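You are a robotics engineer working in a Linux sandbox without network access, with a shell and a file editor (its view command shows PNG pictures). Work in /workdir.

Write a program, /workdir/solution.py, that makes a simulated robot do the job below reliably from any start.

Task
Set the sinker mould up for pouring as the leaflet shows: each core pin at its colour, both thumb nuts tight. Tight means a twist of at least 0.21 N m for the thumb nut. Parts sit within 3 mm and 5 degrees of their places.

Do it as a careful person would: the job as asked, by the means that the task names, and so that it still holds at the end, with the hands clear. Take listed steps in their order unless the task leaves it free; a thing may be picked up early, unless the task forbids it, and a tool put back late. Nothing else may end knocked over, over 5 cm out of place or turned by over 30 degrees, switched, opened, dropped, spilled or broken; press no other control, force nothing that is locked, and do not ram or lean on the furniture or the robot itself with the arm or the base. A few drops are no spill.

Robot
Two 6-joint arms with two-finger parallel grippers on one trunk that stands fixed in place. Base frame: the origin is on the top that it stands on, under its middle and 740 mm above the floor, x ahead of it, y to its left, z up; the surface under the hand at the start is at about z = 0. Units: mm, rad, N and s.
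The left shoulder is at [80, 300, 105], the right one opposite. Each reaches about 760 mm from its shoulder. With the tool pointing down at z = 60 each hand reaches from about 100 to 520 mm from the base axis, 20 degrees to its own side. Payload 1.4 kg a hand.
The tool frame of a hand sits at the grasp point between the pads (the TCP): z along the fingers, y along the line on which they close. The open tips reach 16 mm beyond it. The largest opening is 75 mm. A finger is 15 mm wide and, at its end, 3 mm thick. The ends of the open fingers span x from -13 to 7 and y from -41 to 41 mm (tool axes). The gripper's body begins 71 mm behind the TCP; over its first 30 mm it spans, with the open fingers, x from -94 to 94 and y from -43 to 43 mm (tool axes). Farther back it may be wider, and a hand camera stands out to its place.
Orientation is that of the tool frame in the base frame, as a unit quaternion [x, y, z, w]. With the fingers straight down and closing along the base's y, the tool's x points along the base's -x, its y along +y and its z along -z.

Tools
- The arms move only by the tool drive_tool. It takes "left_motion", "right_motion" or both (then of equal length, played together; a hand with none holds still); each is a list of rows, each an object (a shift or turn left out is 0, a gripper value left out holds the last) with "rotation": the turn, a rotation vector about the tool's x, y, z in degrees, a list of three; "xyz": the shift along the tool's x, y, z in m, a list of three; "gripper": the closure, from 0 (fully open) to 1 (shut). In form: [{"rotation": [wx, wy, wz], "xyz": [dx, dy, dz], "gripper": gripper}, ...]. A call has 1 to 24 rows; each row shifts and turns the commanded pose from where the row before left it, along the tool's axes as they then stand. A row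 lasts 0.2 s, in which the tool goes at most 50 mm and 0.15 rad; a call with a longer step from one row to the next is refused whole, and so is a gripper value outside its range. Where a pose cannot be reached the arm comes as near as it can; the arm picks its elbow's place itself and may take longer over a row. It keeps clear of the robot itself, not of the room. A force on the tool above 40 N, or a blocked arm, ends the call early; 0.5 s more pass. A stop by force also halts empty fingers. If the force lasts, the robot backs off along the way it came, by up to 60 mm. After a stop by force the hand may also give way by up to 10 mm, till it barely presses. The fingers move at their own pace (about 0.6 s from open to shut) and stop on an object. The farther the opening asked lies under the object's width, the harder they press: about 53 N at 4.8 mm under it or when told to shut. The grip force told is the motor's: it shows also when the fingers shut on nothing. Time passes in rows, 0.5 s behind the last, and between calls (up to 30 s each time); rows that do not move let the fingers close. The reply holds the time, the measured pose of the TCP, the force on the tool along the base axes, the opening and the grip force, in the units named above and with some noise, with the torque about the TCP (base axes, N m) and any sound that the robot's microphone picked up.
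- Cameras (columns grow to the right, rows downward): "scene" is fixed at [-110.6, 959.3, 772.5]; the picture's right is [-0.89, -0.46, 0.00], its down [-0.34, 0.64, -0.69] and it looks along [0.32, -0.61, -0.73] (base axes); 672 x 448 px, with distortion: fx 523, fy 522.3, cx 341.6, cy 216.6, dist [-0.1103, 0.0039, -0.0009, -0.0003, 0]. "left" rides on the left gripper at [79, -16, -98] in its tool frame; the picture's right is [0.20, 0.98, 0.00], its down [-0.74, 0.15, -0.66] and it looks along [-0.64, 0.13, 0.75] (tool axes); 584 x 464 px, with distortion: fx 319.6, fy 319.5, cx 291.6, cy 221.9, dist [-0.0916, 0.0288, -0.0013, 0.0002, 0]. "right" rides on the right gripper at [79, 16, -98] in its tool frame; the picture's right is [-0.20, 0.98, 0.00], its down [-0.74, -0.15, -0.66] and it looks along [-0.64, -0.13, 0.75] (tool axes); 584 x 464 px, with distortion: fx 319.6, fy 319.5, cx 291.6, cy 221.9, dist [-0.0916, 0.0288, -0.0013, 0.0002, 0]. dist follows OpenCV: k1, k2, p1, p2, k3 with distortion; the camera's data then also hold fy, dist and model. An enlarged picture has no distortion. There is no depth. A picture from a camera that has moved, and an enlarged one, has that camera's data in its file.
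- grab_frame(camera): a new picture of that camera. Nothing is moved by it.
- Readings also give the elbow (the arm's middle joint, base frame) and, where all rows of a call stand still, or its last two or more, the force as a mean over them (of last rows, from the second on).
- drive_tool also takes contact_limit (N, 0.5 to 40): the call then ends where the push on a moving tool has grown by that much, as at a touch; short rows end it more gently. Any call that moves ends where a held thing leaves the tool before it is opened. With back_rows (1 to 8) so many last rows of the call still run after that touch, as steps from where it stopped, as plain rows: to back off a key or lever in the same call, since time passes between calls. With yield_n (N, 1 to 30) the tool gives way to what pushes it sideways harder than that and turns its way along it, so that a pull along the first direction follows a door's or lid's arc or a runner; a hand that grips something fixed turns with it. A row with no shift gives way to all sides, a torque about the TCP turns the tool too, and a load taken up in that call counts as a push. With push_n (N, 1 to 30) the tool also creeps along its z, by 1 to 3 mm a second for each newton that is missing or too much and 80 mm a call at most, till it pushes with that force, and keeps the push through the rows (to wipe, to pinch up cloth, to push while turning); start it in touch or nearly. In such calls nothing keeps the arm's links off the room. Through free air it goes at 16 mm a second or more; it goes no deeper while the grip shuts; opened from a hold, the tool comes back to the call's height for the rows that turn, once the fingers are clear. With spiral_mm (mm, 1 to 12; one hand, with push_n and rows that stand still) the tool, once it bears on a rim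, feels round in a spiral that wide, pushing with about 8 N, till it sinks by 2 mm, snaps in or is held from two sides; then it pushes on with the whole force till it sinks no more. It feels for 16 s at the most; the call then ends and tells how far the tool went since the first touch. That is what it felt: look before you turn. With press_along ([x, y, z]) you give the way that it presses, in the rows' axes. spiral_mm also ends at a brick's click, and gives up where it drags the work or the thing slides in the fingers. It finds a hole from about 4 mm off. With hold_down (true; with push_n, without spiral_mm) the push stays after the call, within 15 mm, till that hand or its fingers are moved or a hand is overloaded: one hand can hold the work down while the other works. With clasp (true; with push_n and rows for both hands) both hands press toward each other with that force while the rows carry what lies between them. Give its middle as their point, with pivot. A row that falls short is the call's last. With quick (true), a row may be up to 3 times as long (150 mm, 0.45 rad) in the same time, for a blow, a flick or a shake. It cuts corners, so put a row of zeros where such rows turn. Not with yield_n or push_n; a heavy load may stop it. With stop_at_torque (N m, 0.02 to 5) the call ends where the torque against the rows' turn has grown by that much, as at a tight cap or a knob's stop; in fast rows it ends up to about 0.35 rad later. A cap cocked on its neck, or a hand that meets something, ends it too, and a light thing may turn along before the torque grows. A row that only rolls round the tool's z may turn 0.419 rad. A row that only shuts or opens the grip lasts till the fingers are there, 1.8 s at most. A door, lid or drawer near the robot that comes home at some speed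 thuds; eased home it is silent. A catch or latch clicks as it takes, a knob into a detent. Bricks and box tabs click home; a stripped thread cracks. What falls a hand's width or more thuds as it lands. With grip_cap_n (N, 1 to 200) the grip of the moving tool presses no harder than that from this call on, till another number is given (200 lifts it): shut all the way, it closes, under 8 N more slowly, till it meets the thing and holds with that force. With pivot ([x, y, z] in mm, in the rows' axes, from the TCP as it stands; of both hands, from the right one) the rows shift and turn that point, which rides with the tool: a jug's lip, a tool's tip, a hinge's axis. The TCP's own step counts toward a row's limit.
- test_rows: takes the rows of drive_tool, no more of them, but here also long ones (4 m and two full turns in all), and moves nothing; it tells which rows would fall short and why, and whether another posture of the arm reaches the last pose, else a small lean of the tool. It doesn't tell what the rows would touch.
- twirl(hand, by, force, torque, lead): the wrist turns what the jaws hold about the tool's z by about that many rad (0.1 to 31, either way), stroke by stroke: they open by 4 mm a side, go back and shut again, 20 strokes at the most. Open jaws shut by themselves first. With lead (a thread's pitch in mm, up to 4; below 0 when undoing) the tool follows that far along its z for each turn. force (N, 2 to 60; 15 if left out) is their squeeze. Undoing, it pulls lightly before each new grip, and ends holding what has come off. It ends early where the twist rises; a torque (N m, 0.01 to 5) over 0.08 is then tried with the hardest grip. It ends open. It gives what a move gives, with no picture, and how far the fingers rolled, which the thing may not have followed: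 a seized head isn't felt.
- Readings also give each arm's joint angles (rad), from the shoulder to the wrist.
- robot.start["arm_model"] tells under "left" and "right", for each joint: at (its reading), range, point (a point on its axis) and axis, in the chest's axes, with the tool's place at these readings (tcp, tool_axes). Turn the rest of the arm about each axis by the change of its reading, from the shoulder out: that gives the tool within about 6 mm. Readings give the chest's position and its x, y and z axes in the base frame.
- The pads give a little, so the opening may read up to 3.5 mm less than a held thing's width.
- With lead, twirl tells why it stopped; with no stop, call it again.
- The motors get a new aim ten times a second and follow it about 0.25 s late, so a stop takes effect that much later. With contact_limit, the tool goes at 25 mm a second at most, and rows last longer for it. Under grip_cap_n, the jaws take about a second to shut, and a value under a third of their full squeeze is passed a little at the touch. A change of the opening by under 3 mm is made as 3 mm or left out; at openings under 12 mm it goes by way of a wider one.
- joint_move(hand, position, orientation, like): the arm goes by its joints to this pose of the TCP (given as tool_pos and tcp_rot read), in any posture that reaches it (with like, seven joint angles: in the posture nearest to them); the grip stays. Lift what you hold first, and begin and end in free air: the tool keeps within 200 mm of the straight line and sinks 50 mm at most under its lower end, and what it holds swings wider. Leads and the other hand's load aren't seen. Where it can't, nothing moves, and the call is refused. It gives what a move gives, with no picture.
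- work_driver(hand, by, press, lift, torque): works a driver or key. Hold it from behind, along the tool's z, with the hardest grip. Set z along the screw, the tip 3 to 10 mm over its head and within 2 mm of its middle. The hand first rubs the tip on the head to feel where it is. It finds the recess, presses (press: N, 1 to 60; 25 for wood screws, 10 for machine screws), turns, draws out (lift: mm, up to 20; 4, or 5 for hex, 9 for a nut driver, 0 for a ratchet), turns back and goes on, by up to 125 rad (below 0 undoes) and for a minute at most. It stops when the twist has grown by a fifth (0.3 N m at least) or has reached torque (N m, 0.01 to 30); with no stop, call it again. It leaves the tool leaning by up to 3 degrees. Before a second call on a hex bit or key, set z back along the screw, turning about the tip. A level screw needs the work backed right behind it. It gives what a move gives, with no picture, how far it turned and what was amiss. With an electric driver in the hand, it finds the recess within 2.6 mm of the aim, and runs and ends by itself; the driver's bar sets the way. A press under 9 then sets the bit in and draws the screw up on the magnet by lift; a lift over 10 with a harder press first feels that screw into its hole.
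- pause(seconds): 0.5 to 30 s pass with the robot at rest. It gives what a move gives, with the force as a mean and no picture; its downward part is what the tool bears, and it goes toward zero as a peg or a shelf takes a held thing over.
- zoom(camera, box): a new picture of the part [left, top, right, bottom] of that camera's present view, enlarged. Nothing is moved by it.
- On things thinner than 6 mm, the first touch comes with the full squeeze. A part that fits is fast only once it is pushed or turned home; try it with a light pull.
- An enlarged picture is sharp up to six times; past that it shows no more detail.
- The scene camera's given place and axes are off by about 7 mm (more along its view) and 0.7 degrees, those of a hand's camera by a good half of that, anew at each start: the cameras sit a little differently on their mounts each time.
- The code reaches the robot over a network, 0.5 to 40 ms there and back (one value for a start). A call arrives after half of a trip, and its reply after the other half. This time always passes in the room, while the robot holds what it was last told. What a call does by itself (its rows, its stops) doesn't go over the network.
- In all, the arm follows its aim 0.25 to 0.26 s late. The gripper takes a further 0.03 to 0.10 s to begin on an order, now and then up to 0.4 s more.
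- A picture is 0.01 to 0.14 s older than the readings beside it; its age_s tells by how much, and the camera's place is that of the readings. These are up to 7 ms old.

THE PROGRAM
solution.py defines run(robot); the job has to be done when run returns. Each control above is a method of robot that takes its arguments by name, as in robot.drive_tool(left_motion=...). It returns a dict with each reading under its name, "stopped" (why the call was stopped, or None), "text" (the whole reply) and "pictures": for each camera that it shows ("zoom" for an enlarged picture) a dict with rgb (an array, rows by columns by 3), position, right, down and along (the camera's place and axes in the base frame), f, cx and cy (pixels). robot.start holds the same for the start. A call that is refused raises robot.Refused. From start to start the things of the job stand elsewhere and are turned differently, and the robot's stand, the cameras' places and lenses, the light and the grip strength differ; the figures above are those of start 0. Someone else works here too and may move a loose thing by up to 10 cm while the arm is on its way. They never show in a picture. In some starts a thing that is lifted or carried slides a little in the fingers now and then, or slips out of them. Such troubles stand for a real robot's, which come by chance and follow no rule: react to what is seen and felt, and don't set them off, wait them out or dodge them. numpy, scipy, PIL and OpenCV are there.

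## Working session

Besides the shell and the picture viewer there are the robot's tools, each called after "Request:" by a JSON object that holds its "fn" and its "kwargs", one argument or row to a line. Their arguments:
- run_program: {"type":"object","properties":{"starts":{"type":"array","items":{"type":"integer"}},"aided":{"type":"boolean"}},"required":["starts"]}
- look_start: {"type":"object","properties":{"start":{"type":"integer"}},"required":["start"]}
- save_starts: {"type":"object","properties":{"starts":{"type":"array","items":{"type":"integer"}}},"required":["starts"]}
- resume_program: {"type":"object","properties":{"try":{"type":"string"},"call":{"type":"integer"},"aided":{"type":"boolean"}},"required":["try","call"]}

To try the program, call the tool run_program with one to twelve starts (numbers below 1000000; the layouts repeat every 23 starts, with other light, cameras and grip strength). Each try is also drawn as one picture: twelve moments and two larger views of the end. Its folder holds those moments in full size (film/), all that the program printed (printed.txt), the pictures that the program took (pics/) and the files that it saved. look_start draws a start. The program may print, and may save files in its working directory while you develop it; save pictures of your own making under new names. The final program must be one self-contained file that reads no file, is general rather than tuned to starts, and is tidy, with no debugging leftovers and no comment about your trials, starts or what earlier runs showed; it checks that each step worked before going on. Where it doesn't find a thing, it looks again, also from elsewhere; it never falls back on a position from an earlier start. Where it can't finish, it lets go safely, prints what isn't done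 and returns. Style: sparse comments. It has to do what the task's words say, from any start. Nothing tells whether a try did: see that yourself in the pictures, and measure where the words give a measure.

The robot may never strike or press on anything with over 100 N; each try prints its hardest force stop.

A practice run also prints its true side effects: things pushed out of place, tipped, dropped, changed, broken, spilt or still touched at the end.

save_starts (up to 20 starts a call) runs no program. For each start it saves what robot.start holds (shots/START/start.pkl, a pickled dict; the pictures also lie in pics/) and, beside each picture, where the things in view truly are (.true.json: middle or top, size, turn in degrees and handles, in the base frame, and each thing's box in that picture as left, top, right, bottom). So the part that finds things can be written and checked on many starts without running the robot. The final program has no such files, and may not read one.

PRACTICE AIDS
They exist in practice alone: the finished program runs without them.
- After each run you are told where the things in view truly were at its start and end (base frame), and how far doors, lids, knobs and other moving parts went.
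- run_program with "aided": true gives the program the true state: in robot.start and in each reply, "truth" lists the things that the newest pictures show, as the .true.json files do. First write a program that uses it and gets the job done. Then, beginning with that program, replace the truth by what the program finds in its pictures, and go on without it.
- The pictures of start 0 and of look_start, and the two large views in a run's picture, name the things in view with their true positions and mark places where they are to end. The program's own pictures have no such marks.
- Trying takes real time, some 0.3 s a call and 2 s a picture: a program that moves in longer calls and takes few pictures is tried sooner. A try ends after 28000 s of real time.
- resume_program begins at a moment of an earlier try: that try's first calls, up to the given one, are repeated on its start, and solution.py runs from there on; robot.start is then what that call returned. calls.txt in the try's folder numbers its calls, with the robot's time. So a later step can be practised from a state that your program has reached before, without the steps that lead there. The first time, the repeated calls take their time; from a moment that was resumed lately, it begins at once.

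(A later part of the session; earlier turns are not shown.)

```bash
cd /workdir && ls runs | tail -15; ps aux --sort=-%cpu | head -8; df -h /workdir /tmp | cat; free -m; du -sh runs
```

```text
028_start84
028_start85
028_start86
028_start87
028_start88
028_start89
028_start91
029_start86
029_start89
029_start92
029_start93
029_start94
029_start97
029_start98
029_start99
USER       PID %CPU %MEM    VSZ   RSS TTY      STAT START   TIME COMMAND
root         1  0.5  0.3  67392 14792 ?        S<Ll  2026   8:12 /process_api --firecracker-init --addr 0.0.0.0:2024 --max-ws-buffer-size 32768 --block-local-connections --log-vsock-port 5002 --control-vsock-port 5001 --listen-vsock-port 2024 --tcp-readiness-only --auth-required
root        15  0.0  0.0      0     0 ?        I     2026   0:17 [rcu_preempt]
root        43  0.0  0.0      0     0 ?        SN    2026   0:12 [khugepaged]
root     14256  0.0  0.0      0     0 ?        I    06:41   0:00 [kworker/0:0-events]
root     14255  0.0  0.0      0     0 ?        I    06:38   0:00 [kworker/1:2-mm_percpu_wq]
root        41  0.0  0.0      0     0 ?        S     2026   0:04 [kcompactd0]
Filesystem      Size  Used Avail Use% Mounted on
/dev/vda        252G   15G   67G  19% /
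/dev/vda        252G   15G   67G  19% /
               total        used        free      shared  buff/cache   available
Mem:            3984         338        3682          13         176        3646
Swap:              0           0           0
12G	runs
```

Request:
{"fn": "run_program", "kwargs": {
  "starts": [112,113]
}}

```text
start 112: the program ran to its end; ended at 648 s after 479 calls; force stops 0; side effects: none; picture: runs/031_start112/film.png
truly, at the start (base frame, mm): steel dowel middle [389.0, 638.0, 14.0], turned 125.0 degrees; steel dowel middle [201.0, 248.0, 14.0], turned -3.0 degrees; red core pin middle [210.0, 470.0, 14.0], turned 143.0 degrees; yellow core pin middle [243.0, 639.0, 7.0], turned 110.0 degrees; blue core pin middle [193.0, 547.0, 14.0], turned 92.0 degrees; mould top middle [405.0, 356.0, 8.0], turned 85.0 degrees; steel spacer middle [92.0, 465.0, 5.0], turned -75.0 degrees; thumb nut middle [416.0, 215.0, 8.0], turned -125.0 degrees; thumb nut middle [307.0, 145.0, 8.0], turned -87.0 degrees; red sight bead middle [417.0, -180.0, 10.0], turned -90.0 degrees; large brass ring middle [352.0, -175.0, 5.0], turned -90.0 degrees; sinker mould leaflet middle [568.0, 408.0, 133.0], turned -92.0 degrees; orange crown middle [377.0, -95.0, 15.0], turned -90.0 degrees; lime antenna middle [382.0, 60.0, 38.0], turned -90.0 degrees; balsa belly middle [302.0, 60.0, 34.0], turned -90.0 degrees; pin board middle [307.0, 541.0, 10.0], turned -93.0 degrees
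truly, at the end (base frame, mm): steel dowel middle [295.0, 414.0, 27.0], turned -71.0 degrees; steel dowel middle [295.0, 306.0, 27.0], turned 42.0 degrees; red core pin middle [267.0, 393.0, 26.0], turned -90.0 degrees; yellow core pin middle [267.0, 360.0, 26.0], turned 89.0 degrees; blue core pin middle [267.0, 327.0, 26.0], turned -90.0 degrees; mould top middle [281.0, 360.0, 34.0], turned -90.0 degrees; steel spacer middle [276.0, 288.0, 47.0], turned -165.0 degrees; thumb nut middle [416.0, 215.0, 8.0], turned -125.0 degrees; thumb nut middle [307.0, 145.0, 8.0], turned -87.0 degrees; pin board middle [307.0, 541.0, 10.0], turned -93.0 degrees; red sight bead middle [417.0, -180.0, 10.0], turned -90.0 degrees; orange crown middle [377.0, -95.0, 15.0], turned -90.0 degrees; white collar middle [367.0, -25.0, 5.0], turned -90.0 degrees; balsa belly middle [302.0, 60.0, 34.0], turned -90.0 degrees; pike float leaflet middle [581.0, -65.0, 133.0], turned -90.0 degrees; lime antenna middle [382.0, 60.0, 38.0], turned -90.0 degrees
Not done: spacers, thumb nuts (the arm would meet the robot).

start 113: the program ran to its end; ended at 1409 s after 972 calls; force stops 0; side effects: none; picture: runs/031_start113/film.png
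truly, at the start (base frame, mm): steel dowel middle [401.0, 26.0, 14.0], turned -3.0 degrees; steel dowel middle [130.0, 274.0, 14.0], turned -137.0 degrees; red core pin middle [264.0, 335.0, 14.0], turned -108.0 degrees; yellow core pin middle [277.0, 442.0, 9.0], turned 141.0 degrees; mould top middle [373.0, 164.0, 8.0], turned 87.0 degrees; steel spacer middle [160.0, 108.0, 5.0], turned -7.0 degrees; steel spacer middle [431.0, 217.0, 5.0], turned -80.0 degrees; thumb nut middle [294.0, 17.0, 8.0], turned -82.0 degrees; thumb nut middle [399.0, -19.0, 8.0], turned -127.0 degrees; orange crown middle [377.0, -295.0, 15.0], turned -90.0 degrees; white collar middle [367.0, -225.0, 5.0], turned -90.0 degrees; red sight bead middle [417.0, -380.0, 10.0], turned -90.0 degrees; pin board middle [322.0, 363.0, 10.0], turned -108.0 degrees; large brass ring middle [352.0, -375.0, 5.0], turned -90.0 degrees; lime antenna middle [382.0, -140.0, 38.0], turned -90.0 degrees; pike float leaflet middle [581.0, -265.0, 133.0], turned -90.0 degrees
truly, at the end (base frame, mm): steel dowel middle [295.0, 106.0, 27.0], turned -15.0 degrees; steel dowel middle [295.0, 214.0, 27.0], turned 164.0 degrees; red core pin middle [267.0, 193.0, 26.0], turned -90.0 degrees; yellow core pin middle [267.0, 160.0, 26.0], turned -90.0 degrees; blue core pin middle [266.0, 127.0, 26.0], turned -90.0 degrees; mould top middle [282.0, 160.0, 34.0], turned -90.0 degrees; steel spacer middle [277.0, 232.0, 47.0], turned 58.0 degrees; steel spacer middle [275.0, 88.0, 47.0], turned -108.0 degrees; thumb nut middle [276.0, 232.0, 59.0], turned -65.0 degrees; thumb nut middle [276.0, 88.0, 59.0], turned -138.0 degrees; float stem middle [222.0, -140.0, 86.0], turned -90.0 degrees; orange crown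 middle [377.0, -295.0, 15.0], turned -90.0 degrees; balsa belly middle [302.0, -140.0, 34.0], turned -90.0 degrees; pin board middle [322.0, 363.0, 10.0], turned -108.0 degrees; large brass ring middle [352.0, -375.0, 5.0], turned -90.0 degrees; white collar middle [367.0, -225.0, 5.0], turned -90.0 degrees
The mould is set up.
```

```bash
cd /workdir; grep -nE "TROUBLE|STOPPED|LOSE|LOOK_FOR|PUSH_HOME|SOUND|TEST_ROWS|REFUSED" runs/031_start112/log.txt | cut -c1-260 | tail -30; tail -30 runs/031_start112/log.txt | cut -c1-240
```

```text
265:[472 628s] TEST_ROWS left hand would fall short: row 18 (row 18: the arm would meet the robot's body; short by 4.0 mm and 0.017 rad; no clear posture reaches the last pose from here; it does with the tool turned by [-0.07
266:[472 628s] TROUBLE in go the arm would meet the robot
267:[472 628s] TROUBLE in install the arm would meet the robot
271:[473 628s] TEST_ROWS left hand would fall short: row 18 (row 18: the arm would meet the robot's body; short by 4.0 mm and 0.017 rad; no clear posture reaches the last pose from here; it does with the tool turned by [-0.07
272:[473 628s] TROUBLE in go the arm would meet the robot
273:[473 628s] TROUBLE in install the arm would meet the robot
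277:[474 628s] TEST_ROWS left hand would fall short: row 18 (row 18: the arm would meet the robot's body; short by 4.0 mm and 0.017 rad; no clear posture reaches the last pose from here; it does with the tool turned by [-0.07
278:[474 628s] TROUBLE in go the arm would meet the robot
279:[474 628s] TROUBLE in install the arm would meet the robot
283:[475 628s] TEST_ROWS left hand would fall short: row 18 (row 18: the arm would meet the robot's body; short by 4.0 mm and 0.017 rad; no clear posture reaches the last pose from here; it does with the tool turned by [-0.07
284:[475 628s] TROUBLE in go the arm would meet the robot
285:[475 628s] TROUBLE in install the arm would meet the robot
289:[476 628s] TEST_ROWS left hand would fall short: row 18 (row 18: the arm would meet the robot's body; short by 4.0 mm and 0.017 rad; no clear posture reaches the last pose from here; it does with the tool turned by [-0.07
290:[476 628s] TROUBLE in go the arm would meet the robot
291:[476 628s] TROUBLE in install the arm would meet the robot
295:[477 628s] TEST_ROWS left hand would fall short: row 18 (row 18: the arm would meet the robot's body; short by 4.0 mm and 0.017 rad; no clear posture reaches the last pose from here; it does with the tool turned by [-0.07
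296:[477 628s] TROUBLE in go the arm would meet the robot
297:[477 628s] TROUBLE in install the arm would meet the robot
[473 628s] TEST_ROWS left hand would fall short: row 18 (row 18: the arm would meet the robot's body; short by 4.0 mm and 0.017 rad; no clear posture reaches the last pose from here; it does with the tool turned by [-0.07
[473 628s] TROUBLE in go the arm would meet the robot
[473 628s] TROUBLE in install the arm would meet the robot
[473 628s] MISHAP free_hands
[473 628s] ===== ['spacer']
[473 628s] plan spacer[ 85.7 177.3   5. ] z[-0.01  0.    1.  ] s0.90 [-72.  -6.  47.] left 17.62 slack 0 grasp [  0. -30.  18.   0.] z [-0.24  0.43 -0.87] q [1.19 0.25 2.23 1.19 1.49 0.14] stop None
[474 628s] TEST_ROWS left hand would fall short: row 18 (row 18: the arm would meet the robot's body; short by 4.0 mm and 0.017 rad; no clear posture reaches the last pose from here; it does with the tool turned by [-0.07
[474 628s] TROUBLE in go the arm would meet the robot
[474 628s] TROUBLE in install the arm would meet the robot
[474 628s] MISHAP free_hands
[474 628s] ===== ['spacer']
[474 628s] plan spacer[ 85.7 177.3   5. ] z[-0.01  0.    1.  ] s0.90 [-72.  -6.  47.] left 20.62 slack 0 grasp [  0. -30.  18.   0.] z [-0.24  0.43 -0.87] q [1.19 0.25 2.23 1.19 1.49 0.14] stop None
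[475 628s] TEST_ROWS left hand would fall short: row 18 (row 18: the arm would meet the robot's body; short by 4.0 mm and 0.017 rad; no clear posture reaches the last pose from here; it does with the tool turned by [-0.07
[475 628s] TROUBLE in go the arm would meet the robot
[475 628s] TROUBLE in install the arm would meet the robot
[475 628s] MISHAP free_hands
[475 628s] ===== ['spacer']
[475 628s] plan spacer[ 85.7 177.3   5. ] z[-0.01  0.    1.  ] s0.90 [-72.  -6.  47.] left 23.62 slack 0 grasp [  0. -30.  18.   0.] z [-0.24  0.43 -0.87] q [1.19 0.25 2.23 1.19 1.49 0.14] stop None
[476 628s] TEST_ROWS left hand would fall short: row 18 (row 18: the arm would meet the robot's body; short by 4.0 mm and 0.017 rad; no clear posture reaches the last pose from here; it does with the tool turned by [-0.07
[476 628s] TROUBLE in go the arm would meet the robot
[476 628s] TROUBLE in install the arm would meet the robot
[476 628s] MISHAP free_hands
[476 628s] ===== ['spacer']
[476 628s] plan spacer[ 85.7 177.3   5. ] z[-0.01  0.    1.  ] s0.90 [-72.  -6.  47.] left 26.62 slack 0 grasp [  0. -30.  18.   0.] z [-0.24  0.43 -0.87] q [1.19 0.25 2.23 1.19 1.49 0.14] stop None
[477 628s] TEST_ROWS left hand would fall short: row 18 (row 18: the arm would meet the robot's body; short by 4.0 mm and 0.017 rad; no clear posture reaches the last pose from here; it does with the tool turned by [-0.07
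[477 628s] TROUBLE in go the arm would meet the robot
[477 628s] TROUBLE in install the arm would meet the robot
[477 628s] MISHAP free_hands
[479 648s] go left [161. 470. 275.] [-1.   -0.45  1.6   1.4   1.57 -0.  ] err [-0.8  0.9  1.2]
[479 648s] real 781.71 cpu 100.61
```

```bash
cd /workdir && cat src/30_arms.py
```

```text
# ---------------------------------------------------------------- arms

PLAY = np.radians([0.15, 0.35, 0.35, 0.25, 0.2, 0.2])  # by how much friction lets a joint trail
STIFFNESS = np.array([80e3, 80e3, 80e3, 10e3, 10e3, 10e3])


def twists(axes, origins, point):
    return np.hstack([np.cross(axes, point - origins), axes]).T


def freedoms(T, point):
    """How a point shifts and turns as the frame that carries it is nudged."""
    R = T[:3, :3]
    return np.hstack([np.vstack([R, 0 * R]), twists(R.T, T[:3, 3], point)])


def rows_between(A, B):
    d = between(A, B)
    return max(norm(d[:3]) / 49, norm(d[3:]) / 0.147)


def densified(path, step):
    legs = [np.linspace(a, b, int(abs(b - a).max() / step) + 2)[1:] for a, b in zip(path, path[1:])]
    return np.vstack([path[0], *legs])


class Arm:
    """An arm, with the errors of its joint readings, of its foot and of its camera's mount."""

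    def __init__(self, robot, name):
        self.robot, self.name, self.side = robot, name, SIDES[name]
        self.foot = shift(60, 300 * self.side, 0)
        self.error = np.zeros(18)
        self.home = np.delete(robot.start[f'{name}_joint angles'], 2)
        self.refit()
        self.read(robot.start)
        told = inv(self.nominal(self.q)) @ camera_pose(robot.start['pictures'][name])
        self.mount = pose(told[:3, :3], (78.56, -16.3 * self.side, -97.8))
        self.aim, self.sag = self.q, np.zeros(6)
        self.drift = np.inf  # rows since the commanded pose was last set outright
        self.load = self.hold = self.grasp = self.origin = None

    def refit(self):
        """Places the foot, taking the readings of the TCP's position to be right in the home posture."""
        told, true = (links(self.side, self.home + error)[-1][:3, 3] for error in (0, self.error[:6]))
        self.base = self.foot @ nudge(self.error[6:12]) @ shift(*told - true)

    def nominal(self, q):
        return self.foot @ links(self.side, q)[-1]

    def frames(self, q):
        return self.base @ np.array(links(self.side, q + self.error[:6]))

    def tool(self, q=None):
        return self.frames(self.q if q is None else q)[-1]

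    def guarded(self, q):
        shoulder, upper_arm = self.foot @ links(self.side, q)[:2]
        return np.vstack(list(map(carry, (np.eye(4), self.foot, shoulder, upper_arm), GUARDED)))

    def camera(self, q=None):
        return self.tool(q) @ self.mount @ nudge(self.error[12:])

    def jacobian(self, q, point):
        F = self.frames(q)[:6]
        signs = np.array([-self.side, 1, 1, 1, -self.side, -self.side])[:, None]
        return twists(signs * F[range(6), :3, (2, 1, 1, 1, 0, 2)], F[:, :3, 3], point)

    def joints(self, T):
        q = solve_joints(self.side, inv(self.base) @ T)
        if q is not None:
            q = q - self.error[:6]
            if np.all(q > JOINT_LOW + 0.035) and np.all(q < JOINT_HIGH - 0.035):
                return q
        return None

    def read(self, reply):
        """Takes the readings; the tool's pose refines the coarser joint angles."""
        def get(key):
            return np.array(reply[f'{self.name}_{key}'], float)
        q = np.delete(get('joint angles'), 2)
        told = pose(Rotation.from_quat(get('tcp_rot')).as_matrix(), get('tool_pos'))
        J = self.jacobian(q, self.tool(q)[:3, 3])
        weighted = J.T * np.repeat([1e-4, 1], 3)
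        self.q = q + np.linalg.solve(weighted @ J + np.eye(6), weighted @ between(self.nominal(q), told))
        self.width, self.twist = float(get('gripper_width')), get('ft_torque')[2]

    def call(self, control, **options):
        """Runs a control that may leave the commanded pose anywhere near the measured one."""
        try:
            reply = getattr(self.robot, control)(**options)
        except self.robot.Refused as refusal:
            raise Trouble(str(refusal)) from refusal
        self.read(reply)
        self.aim, self.drift = self.q, np.inf
        if reply['stopped']:
            raise Trouble(reply['stopped'])

    def lead(self, q, press=0.):
        """How far the aim has to lie from q to bear the load and press down with that force."""
        T = self.tool(q) @ self.hold if self.load else self.tool(q)
        lift = (self.load.kind.weight if self.load else 0) - press
        return self.sag + lift * self.jacobian(q, T[:3, 3])[2] / STIFFNESS

    def jump(self, q):
        """Goes by the joints, which sets the commanded pose outright."""
        self.sag = np.zeros(6)
        aim = np.clip(q + self.lead(q), JOINT_LOW + 0.01, JOINT_HIGH - 0.01)
        T = self.nominal(aim)
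        self.call('joint_move', hand=self.name, position=T[:3, 3].tolist(), like=np.insert(aim, 2, 0).tolist(),
                  orientation=Rotation.from_matrix(T[:3, :3]).as_quat().tolist())
        self.aim, self.drift = aim, 0

    def regain(self):
        """Takes the arm up again where a stop has left it."""
        self.call('pause', seconds=1.)
        self.jump(self.q)

    def drive(self, aims, width=None, **options):
        aims = np.clip(aims, JOINT_LOW, JOINT_HIGH)
        poses = [self.nominal(self.aim)]
        for a, b in zip([self.aim, *aims], aims):
            n = int(rows_between(poses[-1], self.nominal(b)) * 1.05) + 1
            poses += [self.nominal(q) for q in np.linspace(a, b, n + 1)[1:]]
        rows = [{'xyz': (S[:3, 3] / 1000).tolist(), 'rotation': np.degrees(rotvec(S[:3, :3])).tolist()}
                for S in (inv(A) @ B for A, B in zip(poses, poses[1:]))]
        if width is not None:
            rows[0]['gripper'] = float(np.clip(1 - width / OPEN, 0, 1))
        drift = self.drift + len(rows)
        for i in range(0, len(rows), 24):
            motion = {self.name + '_motion': rows[i:i + 24]}
            with suppress(self.robot.Refused):
                if len(rows) > 3 and 'would meet' in self.robot.test_rows(**motion)['text']:
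                    raise Trouble('the arm would meet the robot')
            self.call('drive_tool', **motion, **options)
        self.aim, self.drift = aims[-1], drift

    def grip(self, width, **options):
        self.drive([self.aim] * 2, width, **options)

    def eased(self, path, pace, press=0.):
        """Aims that ease along a path of joint angles, each joint led by its friction."""
        dense = densified([self.q, *path], 0.03)
        tools = [self.nominal(q) for q in dense]
        way = np.cumsum([0] + [rows_between(A, B) + 1e-6 for A, B in zip(tools, tools[1:])])
        n = int(way[-1] / pace) + 3
        steps = np.minimum(np.minimum(np.arange(n), np.arange(n)[::-1]) + 1, 3)
        marks = np.cumsum([0, *steps]) / steps.sum() * way[-1]
        stations = np.column_stack([np.interp(marks, way, angles) for angles in dense.T])
        aims, ahead = [], np.zeros(6)
        for last, q in zip(stations, stations[1:]):
            ahead = np.clip(ahead + 2 * (q - last), -PLAY, PLAY)
            aims.append(q + ahead + self.lead(q, press))
        return aims

    def rocked(self, q, point, size, press=0.):
        """Aims that rock the hand about a point, less and less, to shake the joints' friction off."""
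        J = self.jacobian(q, apply(self.tool(q), point))
        axis = size * self.frames(q)[0][:3, :3] @ (0.8, 1, 0.3)
        swing = np.clip(np.linalg.lstsq(J, np.r_[0, 0, 0, axis], rcond=None)[0], -2 * size, 2 * size)
        return [q + self.lead(q, press) + swing * (-1) ** i * share
                for i, share in enumerate(np.r_[np.linspace(1, 0.1, 11), 0])]

    def follow(self, path, pace, width=None, press=0., **options):
        aims = self.eased(path, pace, press)
        self.drive(aims + aims[-1:] * 2, width, **options)

    def line_to(self, T):
        start = self.tool()
        d = between(start, T)
        path = [self.joints(moved(start, d * s)) for s in np.linspace(0, 1, int(norm(d[:3]) / 12) + 2)[1:]]
        if path[-1] is None:
            raise Trouble('out of reach')
        return [q for q in path if q is not None]

    def glide(self, T, point, pace=0.2, rock=0.025, press=0.):
        """Goes straight to T; gives by how much that point of the hand misses its place."""
        path = self.line_to(T)
        self.drive(self.eased(path, pace) + self.rocked(path[-1], point, rock, press))
        return apply(self.tool(), point) - apply(T, point)

    def press(self, T, point, force):
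        """Presses straight down towards T with that force and eases off; gives the miss."""
        q = self.line_to(T)[-1]
        ramp = [q + self.lead(q, share * force) for share in np.linspace(0, 1, 6)]
        self.drive(ramp + self.rocked(q, point, 0.015, force) + ramp[::-1])
        return apply(self.tool(), point) - apply(T, point)

    def wring(self, start, turn):
        """Aims that far clockwise of the upright pose start, with no push aside; gives how far it has got."""
        got = -between(start, self.tool())[5]
        q = self.line_to(start @ pose(rz(got)))[-1]
        self.drive([q + self.sag - (turn - got) * STIFFNESS[5] / STIFFNESS * self.jacobian(q, start[:3, 3])[5]] * 3)
        return got

    def relax(self):
        self.drive([self.q + self.sag] * 2)

    def settle(self, T, point, within):
        """Glides to T in free air, and learns how far the joints rest from their aim."""
        sag = self.sag
        for most in (8, 4, 4):
            miss = self.glide(T, point)
            if miss[2] > most:
                self.sag = sag
                raise Trouble('something holds the hand up')
            self.sag = np.clip(self.sag + 0.75 * (self.joints(T) - self.q), -0.03, 0.03)
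            if norm(miss * (1, 1, 0.5)) < within:
                break


# ---------------------------------------------------------------- calibration

ARM_DOUBT = np.r_[np.radians([1.5, 0.8, 0.8, 2, 2, 2]), np.repeat([3, 0.009, 4, 0.006], 3)]
DOUBT = np.r_[ARM_DOUBT, ARM_DOUBT, np.repeat([10, 0.012], 3), 1e3, 1e3, 10]
BACKLASH = 0.0015


class Rig:
    """Fits the errors of arms and cameras, and the mould's place, to all sightings of the mould."""

    def __init__(self, robot):
        self.arms = {name: Arm(robot, name) for name in SIDES}
        self.scene = camera_pose(robot.start['pictures']['scene'])
        self.errors = np.zeros(len(DOUBT))
        self.share = {'left': slice(0, 18), 'right': slice(18, 36), 'scene': slice(36, 42)}
        for name, arm in self.arms.items():
            arm.error = self.errors[self.share[name]]
        self.cov = np.diag(DOUBT ** 2)
        self.sightings, self.first = [], None

    def camera(self, name, q):
        return self.arms[name].camera(q) if name in SIDES else self.scene @ nudge(self.errors[36:42])

    @property
    def mould(self):
        x, y, turn = self.errors[42:]
        return moved(self.first, np.array([x, y, 0, 0, 0, turn]))

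    def influence(self, name, q, point):
        """How the errors displace a thing seen at that point, and the noise on top of that."""
        H = np.zeros((6, len(DOUBT)))
        lens = freedoms(self.camera(name, q), point)
        noise = spread(0.15, 0.15, 0.001, 0.001)
        if name in SIDES:
            arm = self.arms[name]
            J = arm.jacobian(q, point)
            lens = np.hstack([J, freedoms(arm.foot, point), lens])
            lens[:3, :6] -= arm.jacobian(arm.home, arm.tool(arm.home)[:3, 3])[:3]
            noise = noise + J @ J.T * BACKLASH ** 2
        H[:, self.share[name]] = lens
        if self.first is not None:
            H[:, 42:] = -freedoms(shift(*self.mould[:3, 3]), point)[:, (0, 1, 5)]
        return H, noise

    def count(self, name):
        return sum(sighting[0] == name for sighting in self.sightings)

    def doubt(self, name, q, point):
        H, noise = self.influence(name, q, point)
        return H @ self.cov @ H.T + noise

    def sight(self, view, seen):
        if self.first is None:
            self.first = pose(rz(heading(seen.T[:, 0])), seen.at * (1, 1, 0))
        self.sightings.append((view.camera, view.q, inv(view.T) @ seen.T, 2 * seen.cov))
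        for turn in range(3):
            information, pull = np.diag(DOUBT ** -2), self.errors / DOUBT ** 2
            for name, q, relative, cov in self.sightings:
                T = self.camera(name, q) @ relative
                H, noise = self.influence(name, q, T[:3, 3])
                miss, weight = between(self.mould, T), np.linalg.inv(cov + noise)
                if turn:
                    weight /= 1 + miss @ weight @ miss / 30
                information += H.T @ weight @ H
                pull += H.T @ weight @ miss
            self.cov = np.linalg.inv(information)
            self.errors -= self.cov @ pull
            for arm in self.arms.values():
                arm.refit()
```

```bash
cd /workdir && cat src/40_world.py src/60_plan.py
```

```text
# ---------------------------------------------------------------- room to move

CELL = 10.
GRID = np.dstack(np.meshgrid(np.arange(-250, 761, CELL), np.arange(-950, 951, CELL), 0., indexing='ij'))
LEVELS = (0, 10, 20, 30, 45, 60, 80, 100, 130, 160, 200, 240, 300)
UNSEEN = 500.
SLACKS = (0, 1, 12)  # how far the map is taken to overstate things, as other ways run out


class World:
    """The known things, and a map of how high anything else may stand."""

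    def __init__(self):
        self.things = [Thing('stand', np.eye(4))]
        x, y = GRID[..., 0], GRID[..., 1]
        self.height = np.where((x > 0) & (x < 640) & (abs(y) < 400),
                               np.clip(2 * (x - 425), 170, 280), UNSEEN)
        self.bare = np.zeros(x.shape, bool)
        self.surveyed = False
        self.shunned = []  # poses of the tool at which there was trouble
        self.fields = {}

    def named(self, *names):
        return [thing for thing in self.things if thing.name in names]

    def loose(self, name):
        return sorted((t for t in self.named(name) if not t.placed), key=lambda t: -t.score)

    def likely(self, name):
        things = self.loose(name)
        return [t for t in things if t.score > things[0].score - 0.15]

    def forget(self, *things):
        self.things = [thing for thing in self.things if thing not in things]

    def thin_out(self, name):
        """Forgets the poorest finds of a kind, of which there are more than there can be."""
        missing = KINDS[name].count - sum(t.placed for t in self.named(name))
        self.forget(*self.loose(name)[missing + (missing > 0 and name in ROUND):])

    def fixtures(self, but=None):
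        """The solids of the large things."""
        return [(t, box) for t in self.named('mould', 'top', *BOARDS) if t is not but for box in t.kind.solids]

    def levels(self, spot, thing=None):
        """The heights of what a thing at that spot might rest on."""
        tops = [(0., -1.)] + [(t.at[2] + box[2] + box[5], beside(apply(inv(t.T), spot), box))
                              for t, box in self.fixtures(thing)]
        floor = max(z for z, outside in tops if outside < 0 and z < 11)
        return [z for z, outside in tops if outside < 10 and z >= floor]

    def carve(self, view):
        """Lowers the map to the rays that end on wood or on a known thing."""
        shade = view.shade_map()
        free = cv2.medianBlur(has_tint(shade, 'brown').astype(np.uint8), 3)
        for thing in self.things:
            for box in thing.kind.solids:
                view.paint(free, np.minimum(apply(thing.T, hull(box)), (np.inf, np.inf, 70)), 8, 1)
        room = cv2.distanceTransform(np.pad(free[1:-1, 1:-1], 1), cv2.DIST_L2, 3)
        # The fixed camera may see in under a leaning leaflet.
        trusted = (GRID[..., 0] < 420) | (view.camera != 'scene')
        for z in LEVELS:
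            points = GRID + z * UP
            clear = sample(room, view.project(points)) > 6 * view.scale(points)
            self.height[clear & trusted & view.steep(points) & (self.height > z)] = z
        uv = view.project(GRID)
        self.bare |= view.shows(uv) & view.steep(GRID) & has_tint(sample(shade, uv), 'wood')
        self.fields = {}

    def heights(self, bold):
        """The map with the leaflets leaning back; if bold, with all else sloping like them."""
        x, clear = GRID[..., 0], self.height == 0
        foot = ndimage.minimum_filter1d(np.where(clear, x, 415).max(0), 5)
        slope = np.where((x > foot) & clear.any(0), 2 * (x - foot), UNSEEN)
        if bold:
            slope = np.minimum(slope, 2 * ndimage.distance_transform_edt(~clear, CELL)) - 15
        heights = np.where(x < 640, np.minimum(self.height, slope), self.height)
        if not self.surveyed and not self.named('peg board'):
            # The map cannot show anything as thin as the stem on that board.
            for mould in self.named('mould'):
                heights = np.maximum(heights, 165 * (norm(GRID - mould.at) > 240))
        return heights

    def gaps_to_map(self, balls, slack):
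        bold = slack > 0
        if bold not in self.fields:
            above = (np.arange(UNSEEN // CELL + 4) + 0.5) * CELL > self.heights(bold)[..., None]
            self.fields[bold] = ndimage.distance_transform_edt(above, CELL)
        cells = (balls[:, :3] - GRID[0, 0] - UP * CELL / 2) / CELL
        gaps = ndimage.map_coordinates(self.fields[bold], cells.T, order=1, mode='nearest')
        return gaps - balls[:, 3] + slack


class Room:
    """Measures how far an arm and its load keep from everything else."""

    def __init__(self, world, arm, other, skip=(), slack=0.):
        self.world, self.arm, self.slack = world, arm, slack
        skip = [*skip, arm.load] + [t for t in world.named(*ROUND) if slack == SLACKS[-1] and not (t.sure or t.placed)]
        boxes = [(shift(*-box[:3]) @ inv(thing.T), box) for thing in world.things
                 if thing not in skip for box in thing.kind.solids]
        self.frames, self.boxes = (np.array(column) for column in zip(*boxes))
        frames = other.frames(other.q)
        self.balls = np.vstack([POLE, arm_balls(frames), carry(frames[-1], ROUGH_HAND)])
        self.guarded = other.guarded(other.q)

    def gaps(self, balls, which=slice(None)):
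        frames, boxes = self.frames[which], self.boxes[which, None]
        local = balls[:, :3] @ frames[:, :3, :3].transpose(0, 2, 1) + frames[:, None, :3, 3]
        out = abs(local) - boxes[..., 3:6]
        flat = out[..., :2] + boxes[..., 6:]
        side = norm(np.maximum(flat, 0)) + np.minimum(flat.max(-1), 0) - boxes[..., 6]
        return (np.hypot(np.maximum(side, 0), np.maximum(out[..., 2], 0))
                + np.minimum(np.maximum(side, out[..., 2]), 0) - balls[:, 3])

    def around(self, balls):
        """The least gaps from these balls to the known things and to the map."""
        middle = balls[:, :3].mean(0)
        bound = np.array([[*middle, (norm(balls[:, :3] - middle) + balls[:, 3]).max()]])
        near = self.gaps(bound)[:, 0] < 40
        return self.gaps(balls, near).min(initial=40), self.world.gaps_to_map(balls, self.slack).min()

    def at(self, q, width):
        return self.clearances(q, width).min()

    def clearances(self, q, width, load=None):
        frames = self.arm.frames(q)
        hand = hand_balls(round(width))
        hand = carry(frames[-1], hand if load is None else np.vstack([hand, load]))
        limbs = arm_balls(frames)
        rough = np.vstack([limbs, carry(frames[-1], ROUGH_HAND)])
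        return np.r_[self.around(hand), self.around(limbs[-4:]), (hand[:, 2] - hand[:, 3]).min() * 2,
                     ball_gap(rough[2:], self.balls) + 15, self.to_guard(q, width) if rough[-5:, 0].min() < 260 else 40]

    def to_guard(self, q, width):
        hand = carry(self.arm.nominal(q), guarded_hand(self.arm.side, round(width)))
        return ball_gap(hand, np.vstack([self.guarded, self.arm.guarded(q)])) - 2 + self.slack / 3


def ball_gap(a, b):
    return (norm(a[:, None, :3] - b[:, :3]) - a[:, 3:] - b[:, 3]).min()


def raised(arm, q, height):
    """A like posture with the TCP at that height, leaning outward where the wrist must."""
    q = q.copy()
    for _ in range(30):
        tcp = arm.tool(q)[:3, 3]
        if tcp[2] > height - 1:
            break
        J = arm.jacobian(q, tcp)[:, 1:4] * np.repeat([0.3, 1, 40], [2, 1, 3])[:, None]
        J[:, 2] *= q[3] < JOINT_HIGH[3] - 0.06
        q[1:4] += np.linalg.solve(J.T @ J + 200 * np.eye(3), J[2] * min(height - tcp[2], 20))
        q = np.clip(q, JOINT_LOW + 0.04, JOINT_HIGH - 0.04)
    return q


def route(room, goal, width, margin):
    """A path of joint angles to the goal, as low as keeps the margin; or None."""
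    arm = room.arm
    load = carry(arm.hold, balls_of(arm.load.kind)) if arm.load else None
    ends = [(arm.tool(q)[:3, 3], room.clearances(q, width, load) - 2) for q in (arm.q, goal)]

    def shortfall(q):
        tcp = arm.tool(q)[:3, 3]
        needed = np.min([np.minimum(gaps, max(gaps.min(), 0)) + 0.1 * norm(tcp - end) for end, gaps in ends], 0)
        return (np.minimum(needed, margin) - room.clearances(q, width, load)).max()

    paths = [[raised(arm, arm.q, z), raised(arm, goal, z), goal] for z in (0, 110, 150, 200, 260, 330)]
    folded = [np.r_[q[0], FOLDED[1:]] for q in (arm.q, goal)]
    paths += [[a, *via, b, goal] for a, b, _ in (paths[0], paths[4])
              for via in ([np.mean(folded, 0)], folded[:1], folded[1:], folded)]
    best, least = None, 0.6 * margin
    for path in paths:
        worst = max(map(shortfall, densified([arm.q, *path], 0.05)))
        if worst <= 0:
            return path
        if worst < least:
            best, least = path, worst
    return best


# ---------------------------------------------------------------- choosing a grasp

SPINS = np.arange(24) * np.pi / 12
RIM_TILT = np.pi / 3  # of the grasp on a part that stands on its rim


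@dataclass
class Plan:
    cost: float = np.inf
    room: Room = None
    grasp: Grasp = None
    pick: np.ndarray = None  # the tool's pose at the thing
    stop: np.ndarray = None  # where the thing is put down on its way, if it has to be


def corner_grasps(name, lie):
    """Slanted grasps, by the low corner of the fingertips, on a part that is tipped over by that angle."""
    return [replace(KINDS[name].grasp, pinch=tuple((corner, 0, TIP) - 3.8 * ry(lean)[:, 2]),
                    tilt=lean - np.sign(lean) * lie, toll=toll, aside=True)
            for lean, corner, toll in zip(np.radians([-35, -32, 45, 40]), (-4, -4, 7, 7), (0, 0, 0, 3))]


def grasps(name, cramped):
    """The ways in which a kind of part can be held."""
    plain = KINDS[name].grasp
    ways = [replace(plain, tilt=plain.tilt + tilt) for tilt in np.radians([0, -10, 10, -20, 20, -30, 30])]
    if name == 'top':
        ways += [replace(way, turn=np.pi) for way in ways]
    elif name in COLOURS:
        ways += [replace(way, tilt=-way.tilt) for way in ways]
        if cramped:
            ways += ([replace(way, along=along, toll=1) for way in ways for along in (-10, 10)]
                     + [replace(way, along=along, width=3, pinch=(0, 0, TIP - 3), aside=True)
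                        for way in ways for along in (30, 50, 68)])
    elif name == 'dowel':
        ways += [replace(plain, tilt=tilt, along=0, pinch=(0, 0, TIP - 3)) for tilt in np.radians([70, 90, 110])]
        ways += [replace(plain, tilt=tilt) for tilt in np.radians([-40, 40, 48]) if cramped]
        ways += corner_grasps(name, np.pi / 2)
    else:
        ways += [replace(way, pinch=(3.5, 0, way.pinch[2] + 1), along=way.along + 2, toll=1)
                 for way in ways if cramped]
        ways += [replace(plain, tilt=tilt, aside=tilt < 1.5) for tilt in (-RIM_TILT, RIM_TILT, np.pi / 2)]
        ways += corner_grasps(name, np.pi) * (name == 'nut')
    return ways + [replace(way, play=max(8, 13 - way.width), toll=way.toll + 2) for way in ways if cramped]


def alike(name, T):
    """The poses in which a thing looks as it does in T."""
    if name == 'top':
        return [T]
    ends = [T, T @ pose(rx(np.pi))] if name in ('dowel', 'spacer') and abs(T[2, 2]) < 0.5 else [T]
    return [end @ pose(rz(spin)) for end in ends for spin in SPINS]


def above(arm, T, lift):
    """Joint angles for the pose T lifted: leaning where the wrist must, and backing off the arm's foot."""
    out = (T[:3, 3] - arm.base[:3, 3]) * (1, 1, 0)
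    way = T[:3, 2] / T[2, 2] if norm(out) < 115 and out @ T[:3, 2] < 0 else UP
    for share in (1, 0.5, 0):
        q = arm.joints(shift(*lift * share * way) @ T)
        if q is not None:
            return raised(arm, q, T[2, 3] + lift)
    raise Trouble('out of reach')


def strain(arm, tool):
    lean = angle(tool[:3, 2], -UP)
    q = arm.joints(tool) if lean < 1.1 and abs(tool[2, 1]) < 0.55 else None
    if q is None:
        return np.inf
    tight = np.maximum(0, 0.2 - np.minimum(q - JOINT_LOW, JOINT_HIGH - q)) @ (9, 9, 9, 3, 9, 9)
    wrist = apply(inv(arm.foot) @ tool, np.negative(HAND))
    return (5 * lean ** 2 + 2 * lean + tight + 4 * max(0, 1.1 - q[2]) + max(0, 150 - norm(wrist[:2])) / 40
            + 0.1 * abs(q[5]) + 0.1 * abs(q[5] - arm.q[5]))


def crowding(room, tool, grasp):
    cost, wide = 0., grasp.opening
    for lift, width, least, liked in ((0, wide, 0.2, 2), (0, grasp.width, -0.5, 1), (1, wide + 7, -9, 3),
                                      (10, wide, 2, 12), (45, wide, 4, 20)):
        gap = room.at(above(room.arm, tool, lift), width)
        if gap < least:
            return np.inf
        cost += 2 * min(1, max(0, 1 - gap / liked))
    return cost


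def best_tool(room, name, T, grasp, limit=np.inf, hold=None):
    """The cost and the pose of the best way to have the tool at a thing in T."""
    def repeats(tool):
        return sum(norm(between(tool, bad) * np.repeat([1, 60], 3)) < 25 for bad in room.world.shunned)

    tools = alike(name, T) @ inv(grasp.hold if hold is None else hold)
    rated = [(strain(room.arm, tool), tool) for tool in tools if tool[2, 2] < -0.4]
    best = None
    for cost, tool in sorted(rated, key=lambda r: r[0]):
        if cost >= limit:
            break
        cost += crowding(room, tool, grasp) + 3 * repeats(tool)
        if cost < limit:
            limit, best = cost, tool
    return (np.inf, None) if best is None else (limit, best)


class Planner:
    """Chooses arm and grasp for taking a thing to its goal, by way of the table where it must."""

    def __init__(self, scout, thing, goal, slack):
        self.thing = thing
        self.halfway = (thing.at + goal[:3, 3]) / 2
        rooms = [scout.room(arm, [thing], slack) for arm in scout.arms]
        self.holds = [(room, grasp, grasp.toll + 2 * (room.arm not in scout.ready))
                      for room, grasp in product(rooms, grasps(thing.name, slack > 0))]
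        ways = [(room, grasp, toll, self.at_goal(room, goal, grasp)) for room, grasp, toll in self.holds]
        self.ways = sorted((way for way in ways if way[3] < np.inf), key=lambda way: way[2] + way[3])
        if all(grasp.aside for _, grasp, _, _ in self.ways):
            self.ways = []

    def at_goal(self, room, goal, grasp):
        name, hold = self.thing.name, grasp.hold
        if grasp.aside:
            return 12.
        if name == 'nut' and grasp.tilt:
            return np.inf
        entry = shift(0, 0, self.thing.kind.catches[0] + 8) @ goal
        return (best_tool(room, name, goal, replace(grasp, play=8))[0]
                + min(strain(room.arm, T @ inv(hold)) for T in alike(name, entry)) / 2)

    def take(self, room, T, grasp, limit=np.inf):
        if grasp.aside and self.thing.name in ROUND and angle(T[:3, 2], UP) < abs(grasp.tilt):
            return np.inf, None
        return best_tool(room, self.thing.name, T, grasp, limit)

    def direct(self, T, limit=np.inf):
        best = Plan(limit)
        for room, grasp, toll, onward in self.ways:
            if toll + onward < best.cost:
                cost, tool = self.take(room, T, grasp, best.cost - toll - onward)
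                if tool is not None:
                    best = Plan(cost + toll + onward, room, grasp, tool)
        return best

    def by_stop(self, limit):
        best, picks = Plan(limit), []
        for room, grasp, toll in self.holds:
            if self.ways and not grasp.aside:
                cost, tool = self.take(room, self.thing.T, grasp, limit - toll - 6)
                picks += [Plan(cost + toll + 6, room, grasp, tool)] * (tool is not None)
        picks = sorted(picks, key=lambda plan: plan.cost)[:6]
        tried = 0
        for stop in free_places(picks[0].room, self.thing, self.thing.upright, self.halfway) if picks else ():
            onward = self.direct(stop, best.cost - picks[0].cost)
            for plan in picks if onward.room else ():
                cost = plan.cost + onward.cost + norm(stop[:3, 3] - self.halfway) / 150
                cost += self.take(plan.room, stop, plan.grasp, best.cost - cost)[0]
                if cost < best.cost:
                    best = replace(plan, cost=cost, stop=stop)
            tried += best.cost < np.inf
            if tried > 150:
                break
        return best


def free_places(room, thing, upright, near):
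    """Poses on bare table where a thing can be put down, the nearest first."""
    world, kind = room.world, thing.kind
    roomy = ((ndimage.distance_transform_edt(world.bare & (world.height == 0), CELL) > 25)
             & (ndimage.distance_transform_edt(world.height < 100, CELL) > 60))
    for foot in world.named('foot'):
        roomy &= norm(GRID - foot.at) > 160
    spots = GRID[::3, ::3][roomy[::3, ::3]]
    balls = balls_of(kind)
    for spot in spots[np.argsort(norm(spots - near))][:200]:
        if upright:
            places = [pose(rz(a), spot + UP * kind.rest) for a in SPINS[::2 if thing.name == 'top' else 24]]
        else:
            places = [lying(rz(a)[:, 0], spot + UP * kind.grasp.width / 2) for a in SPINS[::2]]
        yield from (T for T in places if min(room.around(carry(T, balls))) > 15)
```

```bash
cd /workdir && cat src/70_work.py
```

```text
# ---------------------------------------------------------------- handling parts

def toe(arm):
    """The point of the load that meets the mould, in the tool frame."""
    return apply(arm.hold, (0, 0, 30 if arm.load.name in COLOURS else -arm.load.kind.rest))


def holding(arm):
    return arm.load is not None and -4 < arm.width - arm.grasp.width < 2


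def pinched(thing, hold, grasp):
    """A part's pose in the tool frame once the pads have centred and squared it."""
    R, middle = hold[:3, :3], apply(hold, (0, 0, grasp.along))
    if thing.name == 'top':
        R = rot(np.cross(R[:, 1], (0, np.sign(R[1, 1]), 0))) @ R
    else:
        R = rot(np.cross(R[:, 2], unit(R[:, 2] * (1, 0, 1)))) @ R
    return pose(R, middle * (1, 0, 1)) @ shift(0, 0, -grasp.along)


class Carrier(Scout):
    """Finds, picks up, carries and puts down parts."""

    @contextmanager
    def attempt(self, tool):
        """A pose of the tool at which there is trouble is shunned from then on."""
        try:
            yield
        except Trouble:
            self.world.shunned.append(tool)
            raise

    def work_area(self):
        return np.exp(-norm((SPOTS - apply(self.mould.T, (-50, -20, 0))) / (330, 380, 1)) ** 4)

    def lose(self, thing):
        """Forgets where a part was, and looks for it round there."""
        self.world.forget(thing)
        self.spilt |= thing.span[:, 2].max() > 30 and norm(thing.at - self.mould.at) < 200
        self.search(np.exp(-(norm(SPOTS - thing.at * (1, 1, 0)) / 140) ** 4), [thing.name], 3)

    def look_for(self, name):
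        self.search(self.work_area(), [name], 7)
        if not self.world.loose(name):
            for arm in self.arms:
                with suppress(Trouble):
                    self.calibrate(arm)
            self.search(self.work_area() ** 0.25, [name], 9)
        if not self.world.loose(name):
            raise Trouble(f'no {name} is to be seen')

    def choose(self, slots):
        """The easiest part to take to one of these places: the part, the place and the plan."""
        pairs = [(thing, slot) for slot in slots for thing in self.world.likely(slot.name)]
        pairs = [pair for pair in pairs if pair[0].sure] or pairs
        for slack in SLACKS:
            planners = [Planner(self, thing, self.mould.T @ slot.T, slack) for thing, slot in pairs]
            plans = [planner.direct(planner.thing.T) for planner in planners]
            for i, planner in enumerate(planners):
                least = min(plan.cost for plan in plans)
                if least > 9 and (plan := planner.by_stop(least)).room:
                    plans[i] = plan
            plan, pair = min(zip(plans, pairs), key=lambda option: option[0].cost)
            if plan.room:
                return *pair, plan
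        self.lose(pairs[0][0])
        raise Trouble(f'there is no way to take the {pairs[0][0].name}')

    def approach(self, slots):
        """Brings an open hand over a part for one of these places, and sees that it is there."""
        for _ in range(8):
            for name in {slot.name for slot in slots}:
                if not any(thing.sure for thing in self.world.loose(name)):
                    self.look_for(name)
            thing, slot, plan = self.choose(slots)
            arm = plan.room.arm
            if arm not in self.ready:
                self.calibrate(arm)
                continue
            self.rest(self.other(arm))
            with self.attempt(plan.pick):
                self.go(arm, above(arm, plan.pick, 45), plan.grasp.opening, plan.room.slack)
                if self.still_there(thing, plan, 20):
                    arm.settle(arm.tool(above(arm, plan.pick, 17)), plan.grasp.pinch, 1.2)
                    if not self.eyes.finder(arm.name).steep(thing.at, 0.5) or self.still_there(thing, plan, 6):
                        return thing, slot, plan
        raise Trouble(f'the {slots[0].name} is not where it was seen')

    def still_there(self, thing, plan, reach):
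        """Looks at the part under the hand and fits the plan to it; tells whether that still holds."""
        arm = plan.room.arm
        seen = self.examine(arm.name, thing, reach)
        if not (seen.plain or thing.sure and seen.score > 0.36 and norm(seen.at - thing.at) < 4):
            self.world.shunned.append(plan.pick)
            self.rise(arm, 30)
            self.lose(thing)
            return False
        planned, hold = plan.pick, plan.grasp.hold
        allowed = crowding(plan.room, planned, plan.grasp) + 2
        if reach > 10 and any(norm(board.at - thing.at) < 170 for board in self.world.named(*BOARDS)):
            self.refit_boards(self.eyes.wide(arm.name))
            plan.room = self.room(arm, [thing], plan.room.slack)
        thing.T = min(alike(thing.name, seen.T), key=lambda T: rows_between(planned, T @ inv(hold)))
        thing.score, plan.pick = max(thing.score, seen.score), thing.T @ inv(hold)
        off = between(planned, plan.pick)
        return (norm(off[:3]) < reach and norm(off[3:]) < 0.3 and strain(arm, plan.pick) < np.inf
                and crowding(plan.room, plan.pick, plan.grasp) < allowed)

    def rise(self, arm, lift):
        tool = arm.tool(np.clip(arm.q, JOINT_LOW + 0.036, JOINT_HIGH - 0.036))
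        arm.follow([above(arm, tool, z) for z in np.linspace(0, lift, 6)[1:]], 0.22)

    def pick(self, thing, plan):
        arm = plan.room.arm
        with self.attempt(plan.pick):
            if arm.glide(plan.pick, plan.grasp.pinch, 0.1)[2] > 3:
                raise Trouble(f'the fingers do not get down to the {thing.name}')
            arm.grip(0, grip_cap_n=7)
            arm.grip(0, grip_cap_n=200)
            arm.load, arm.grasp, arm.origin = thing, plan.grasp, thing.T
            arm.hold = pinched(thing, inv(arm.tool()) @ thing.T, plan.grasp)
            self.see_load(arm, lifted=False)
        self.rise(arm, 45)

    def see_load(self, arm, lifted=True):
        """Measures how the part sits in the fingers; once lifted, it may have slid."""
        thing, tool = arm.load, arm.tool()
        if not holding(arm):
            raise Trouble(f'the {thing.name} is not in the fingers')
        thing.T = tool @ arm.hold
        view = self.view_of(arm.name, thing, 10)
        pinch = tool @ shift(*arm.grasp.pinch)
        ways = freedoms(pinch, thing.at)

        def look(play, reach, swing=0.):
            # The pads square a pin better than its shaft can be told from a groove.
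            play = np.multiply(play, (1, 0.2, 1, 0.02, 1, 0.02) if thing.name in COLOURS else 1)
            T = pinch @ pose(ry(swing)) @ inv(pinch) @ thing.T
            seen = locate(view, thing.name, T, (ways * play) @ (ways * play).T, reach, shape=thing.kind.shape)
            if thing.name in COLOURS and seen.score:
                # The fingers may hide most of a pin, so only what shows of it counts.
                seen.score = clarity(view, thing.kind.shape, seen.T) - 0.1
            return seen

        seen = look((3, 1, 0.5, 0.008, 0.01, 0.012), 4)
        if lifted:
            swings = np.arange(-0.3, 0.31, 0.075) if thing.name in COLOURS and seen.score < 0.65 else [0.]
            slid = max((look((1.5, 0.3, 4, 0.008, 0.1, 0.012), 8, swing) for swing in swings), key=lambda t: t.score)
            handicap = -0.03 if thing.name in ROUND else 0.08
            if norm(seen.at - thing.at) > 0.7 or slid.score > seen.score + handicap:
                seen = slid
        if seen.score > 0.35:
            thing.T, arm.hold = seen.T, inv(tool) @ seen.T
        return seen

    def hover(self, arm, goal, lift):
        """Carries the load to over its goal; gives the goal turned as the hand holds it."""
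        thing = arm.load
        for slack in np.repeat(SLACKS, 2):
            _, tool = best_tool(self.room(arm, slack=slack), thing.name, shift(0, 0, 2) @ goal,
                                replace(arm.grasp, play=8), hold=arm.hold)
            if tool is not None:
                with suppress(Trouble), self.attempt(tool):
                    self.go(arm, above(arm, tool, lift + 15), slack=slack)
                    arm.follow([above(arm, tool, lift - 2)], 0.25)
                    return shift(0, 0, -2) @ tool @ arm.hold
                if arm.drift == np.inf or not holding(arm):
                    break
        raise Trouble(f'there is no way to set the {thing.name} down')

    def let_go(self, arm, play):
        thing, arm.load = arm.load, None
        thing.T = arm.tool() @ arm.hold
        arm.relax()
        arm.grip(max(13, arm.grasp.width + play))
        self.rise(arm, 45)

    def lay_down(self, arm, place):
        thing = arm.load
        place = self.hover(arm, place, 15)
        self.see_load(arm)
        tool = place @ inv(arm.hold)
        with self.attempt(tool):
            arm.settle(shift(0, 0, 5) @ tool, arm.hold[:3, 3], 1.5)
            arm.glide(tool, arm.hold[:3, 3], 0.05, 0.015, 1.5)
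        self.let_go(arm, 15)
        thing.T = place

    def fetch(self, slots):
        """Picks up a part in a grasp that can take it to one of these places."""
        for _ in range(6):
            thing, slot, plan = self.approach(slots)
            self.pick(thing, plan)
            if plan.grasp.aside:
                self.put_aside(plan.room.arm)
            elif plan.stop is None:
                return plan.room.arm, slot
            else:
                self.lay_down(plan.room.arm, plan.stop)
        raise Trouble(f'the {thing.name} cannot be brought round')

    def put_aside(self, arm):
        """Puts the load down where it is easy to take again. A tipped part gets a quarter turn towards upright."""
        def options():
            for place in free_places(room, thing, upright, tcp):
                again = best_tool(room, thing.name, place, regrasp, 6)[0]
                for tip, spin in tips if again < 6 else ():
                    T = shift(0, 0, 0.3 * arm.grasp.width * tip) @ place @ pose(rz(spin) @ ry(tip))
                    cost, tool = best_tool(room, thing.name, T, replace(arm.grasp, play=18), 16, arm.hold)
                    if tool is not None:
                        yield cost + again + 25 * tip + norm(T[:3, 3] - tcp) / 100, T, place

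        self.rise(arm, max(10, 90 - arm.tool()[2, 3]))
        thing, tcp = arm.load, arm.tool()[:3, 3]
        upright, regrasp, tips = thing.upright, thing.kind.grasp, [(0, 0)]
        if thing.name in ROUND and arm.grasp.aside:
            upright = abs(arm.grasp.tilt) < np.pi / 2
            regrasp = replace(regrasp, tilt=0 if upright else RIM_TILT)
            tips = list(product((0.45, 0.55) if upright and thing.name != 'dowel' else (0.1, 0.16), SPINS[::2]))
        room = self.room(arm, slack=1)
        _, T, place = min(islice(options(), 100), key=lambda option: option[0], default=(0, arm.origin, arm.origin))
        if place is arm.origin:
            self.world.shunned.append(place @ inv(arm.hold))
        self.lay_down(arm, T)
        thing.T = place

    def lower(self, arm):
        """Sets the load down on whatever is under it."""
        thing = arm.load
        thing.T = arm.tool() @ arm.hold
        drop = thing.span[:, 2].min() - max(self.world.levels(thing.at, thing))
        arm.follow(arm.line_to(shift(0, 0, -drop) @ arm.tool()), 0.1)
        self.let_go(arm, 15)

    def free_hands(self):
        """After a mishap: puts down what is held, and lifts the hands off the work."""
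        for put_down, arm in product([self.put_aside] * 3 + [self.lower] * 2, self.arms):
            with suppress(Trouble):
                if arm.drift == np.inf:
                    arm.regain()
                if holding(arm):
                    put_down(arm)
                elif arm.load or arm.tool()[2, 3] < 100:
                    thing, arm.load = arm.load, None
                    arm.grip(min(OPEN, arm.width + 8))
                    self.rise(arm, max(10, 110 - arm.tool()[2, 3]))
                    if thing:
                        thing.T = arm.tool() @ arm.hold
                        self.lose(thing)
```

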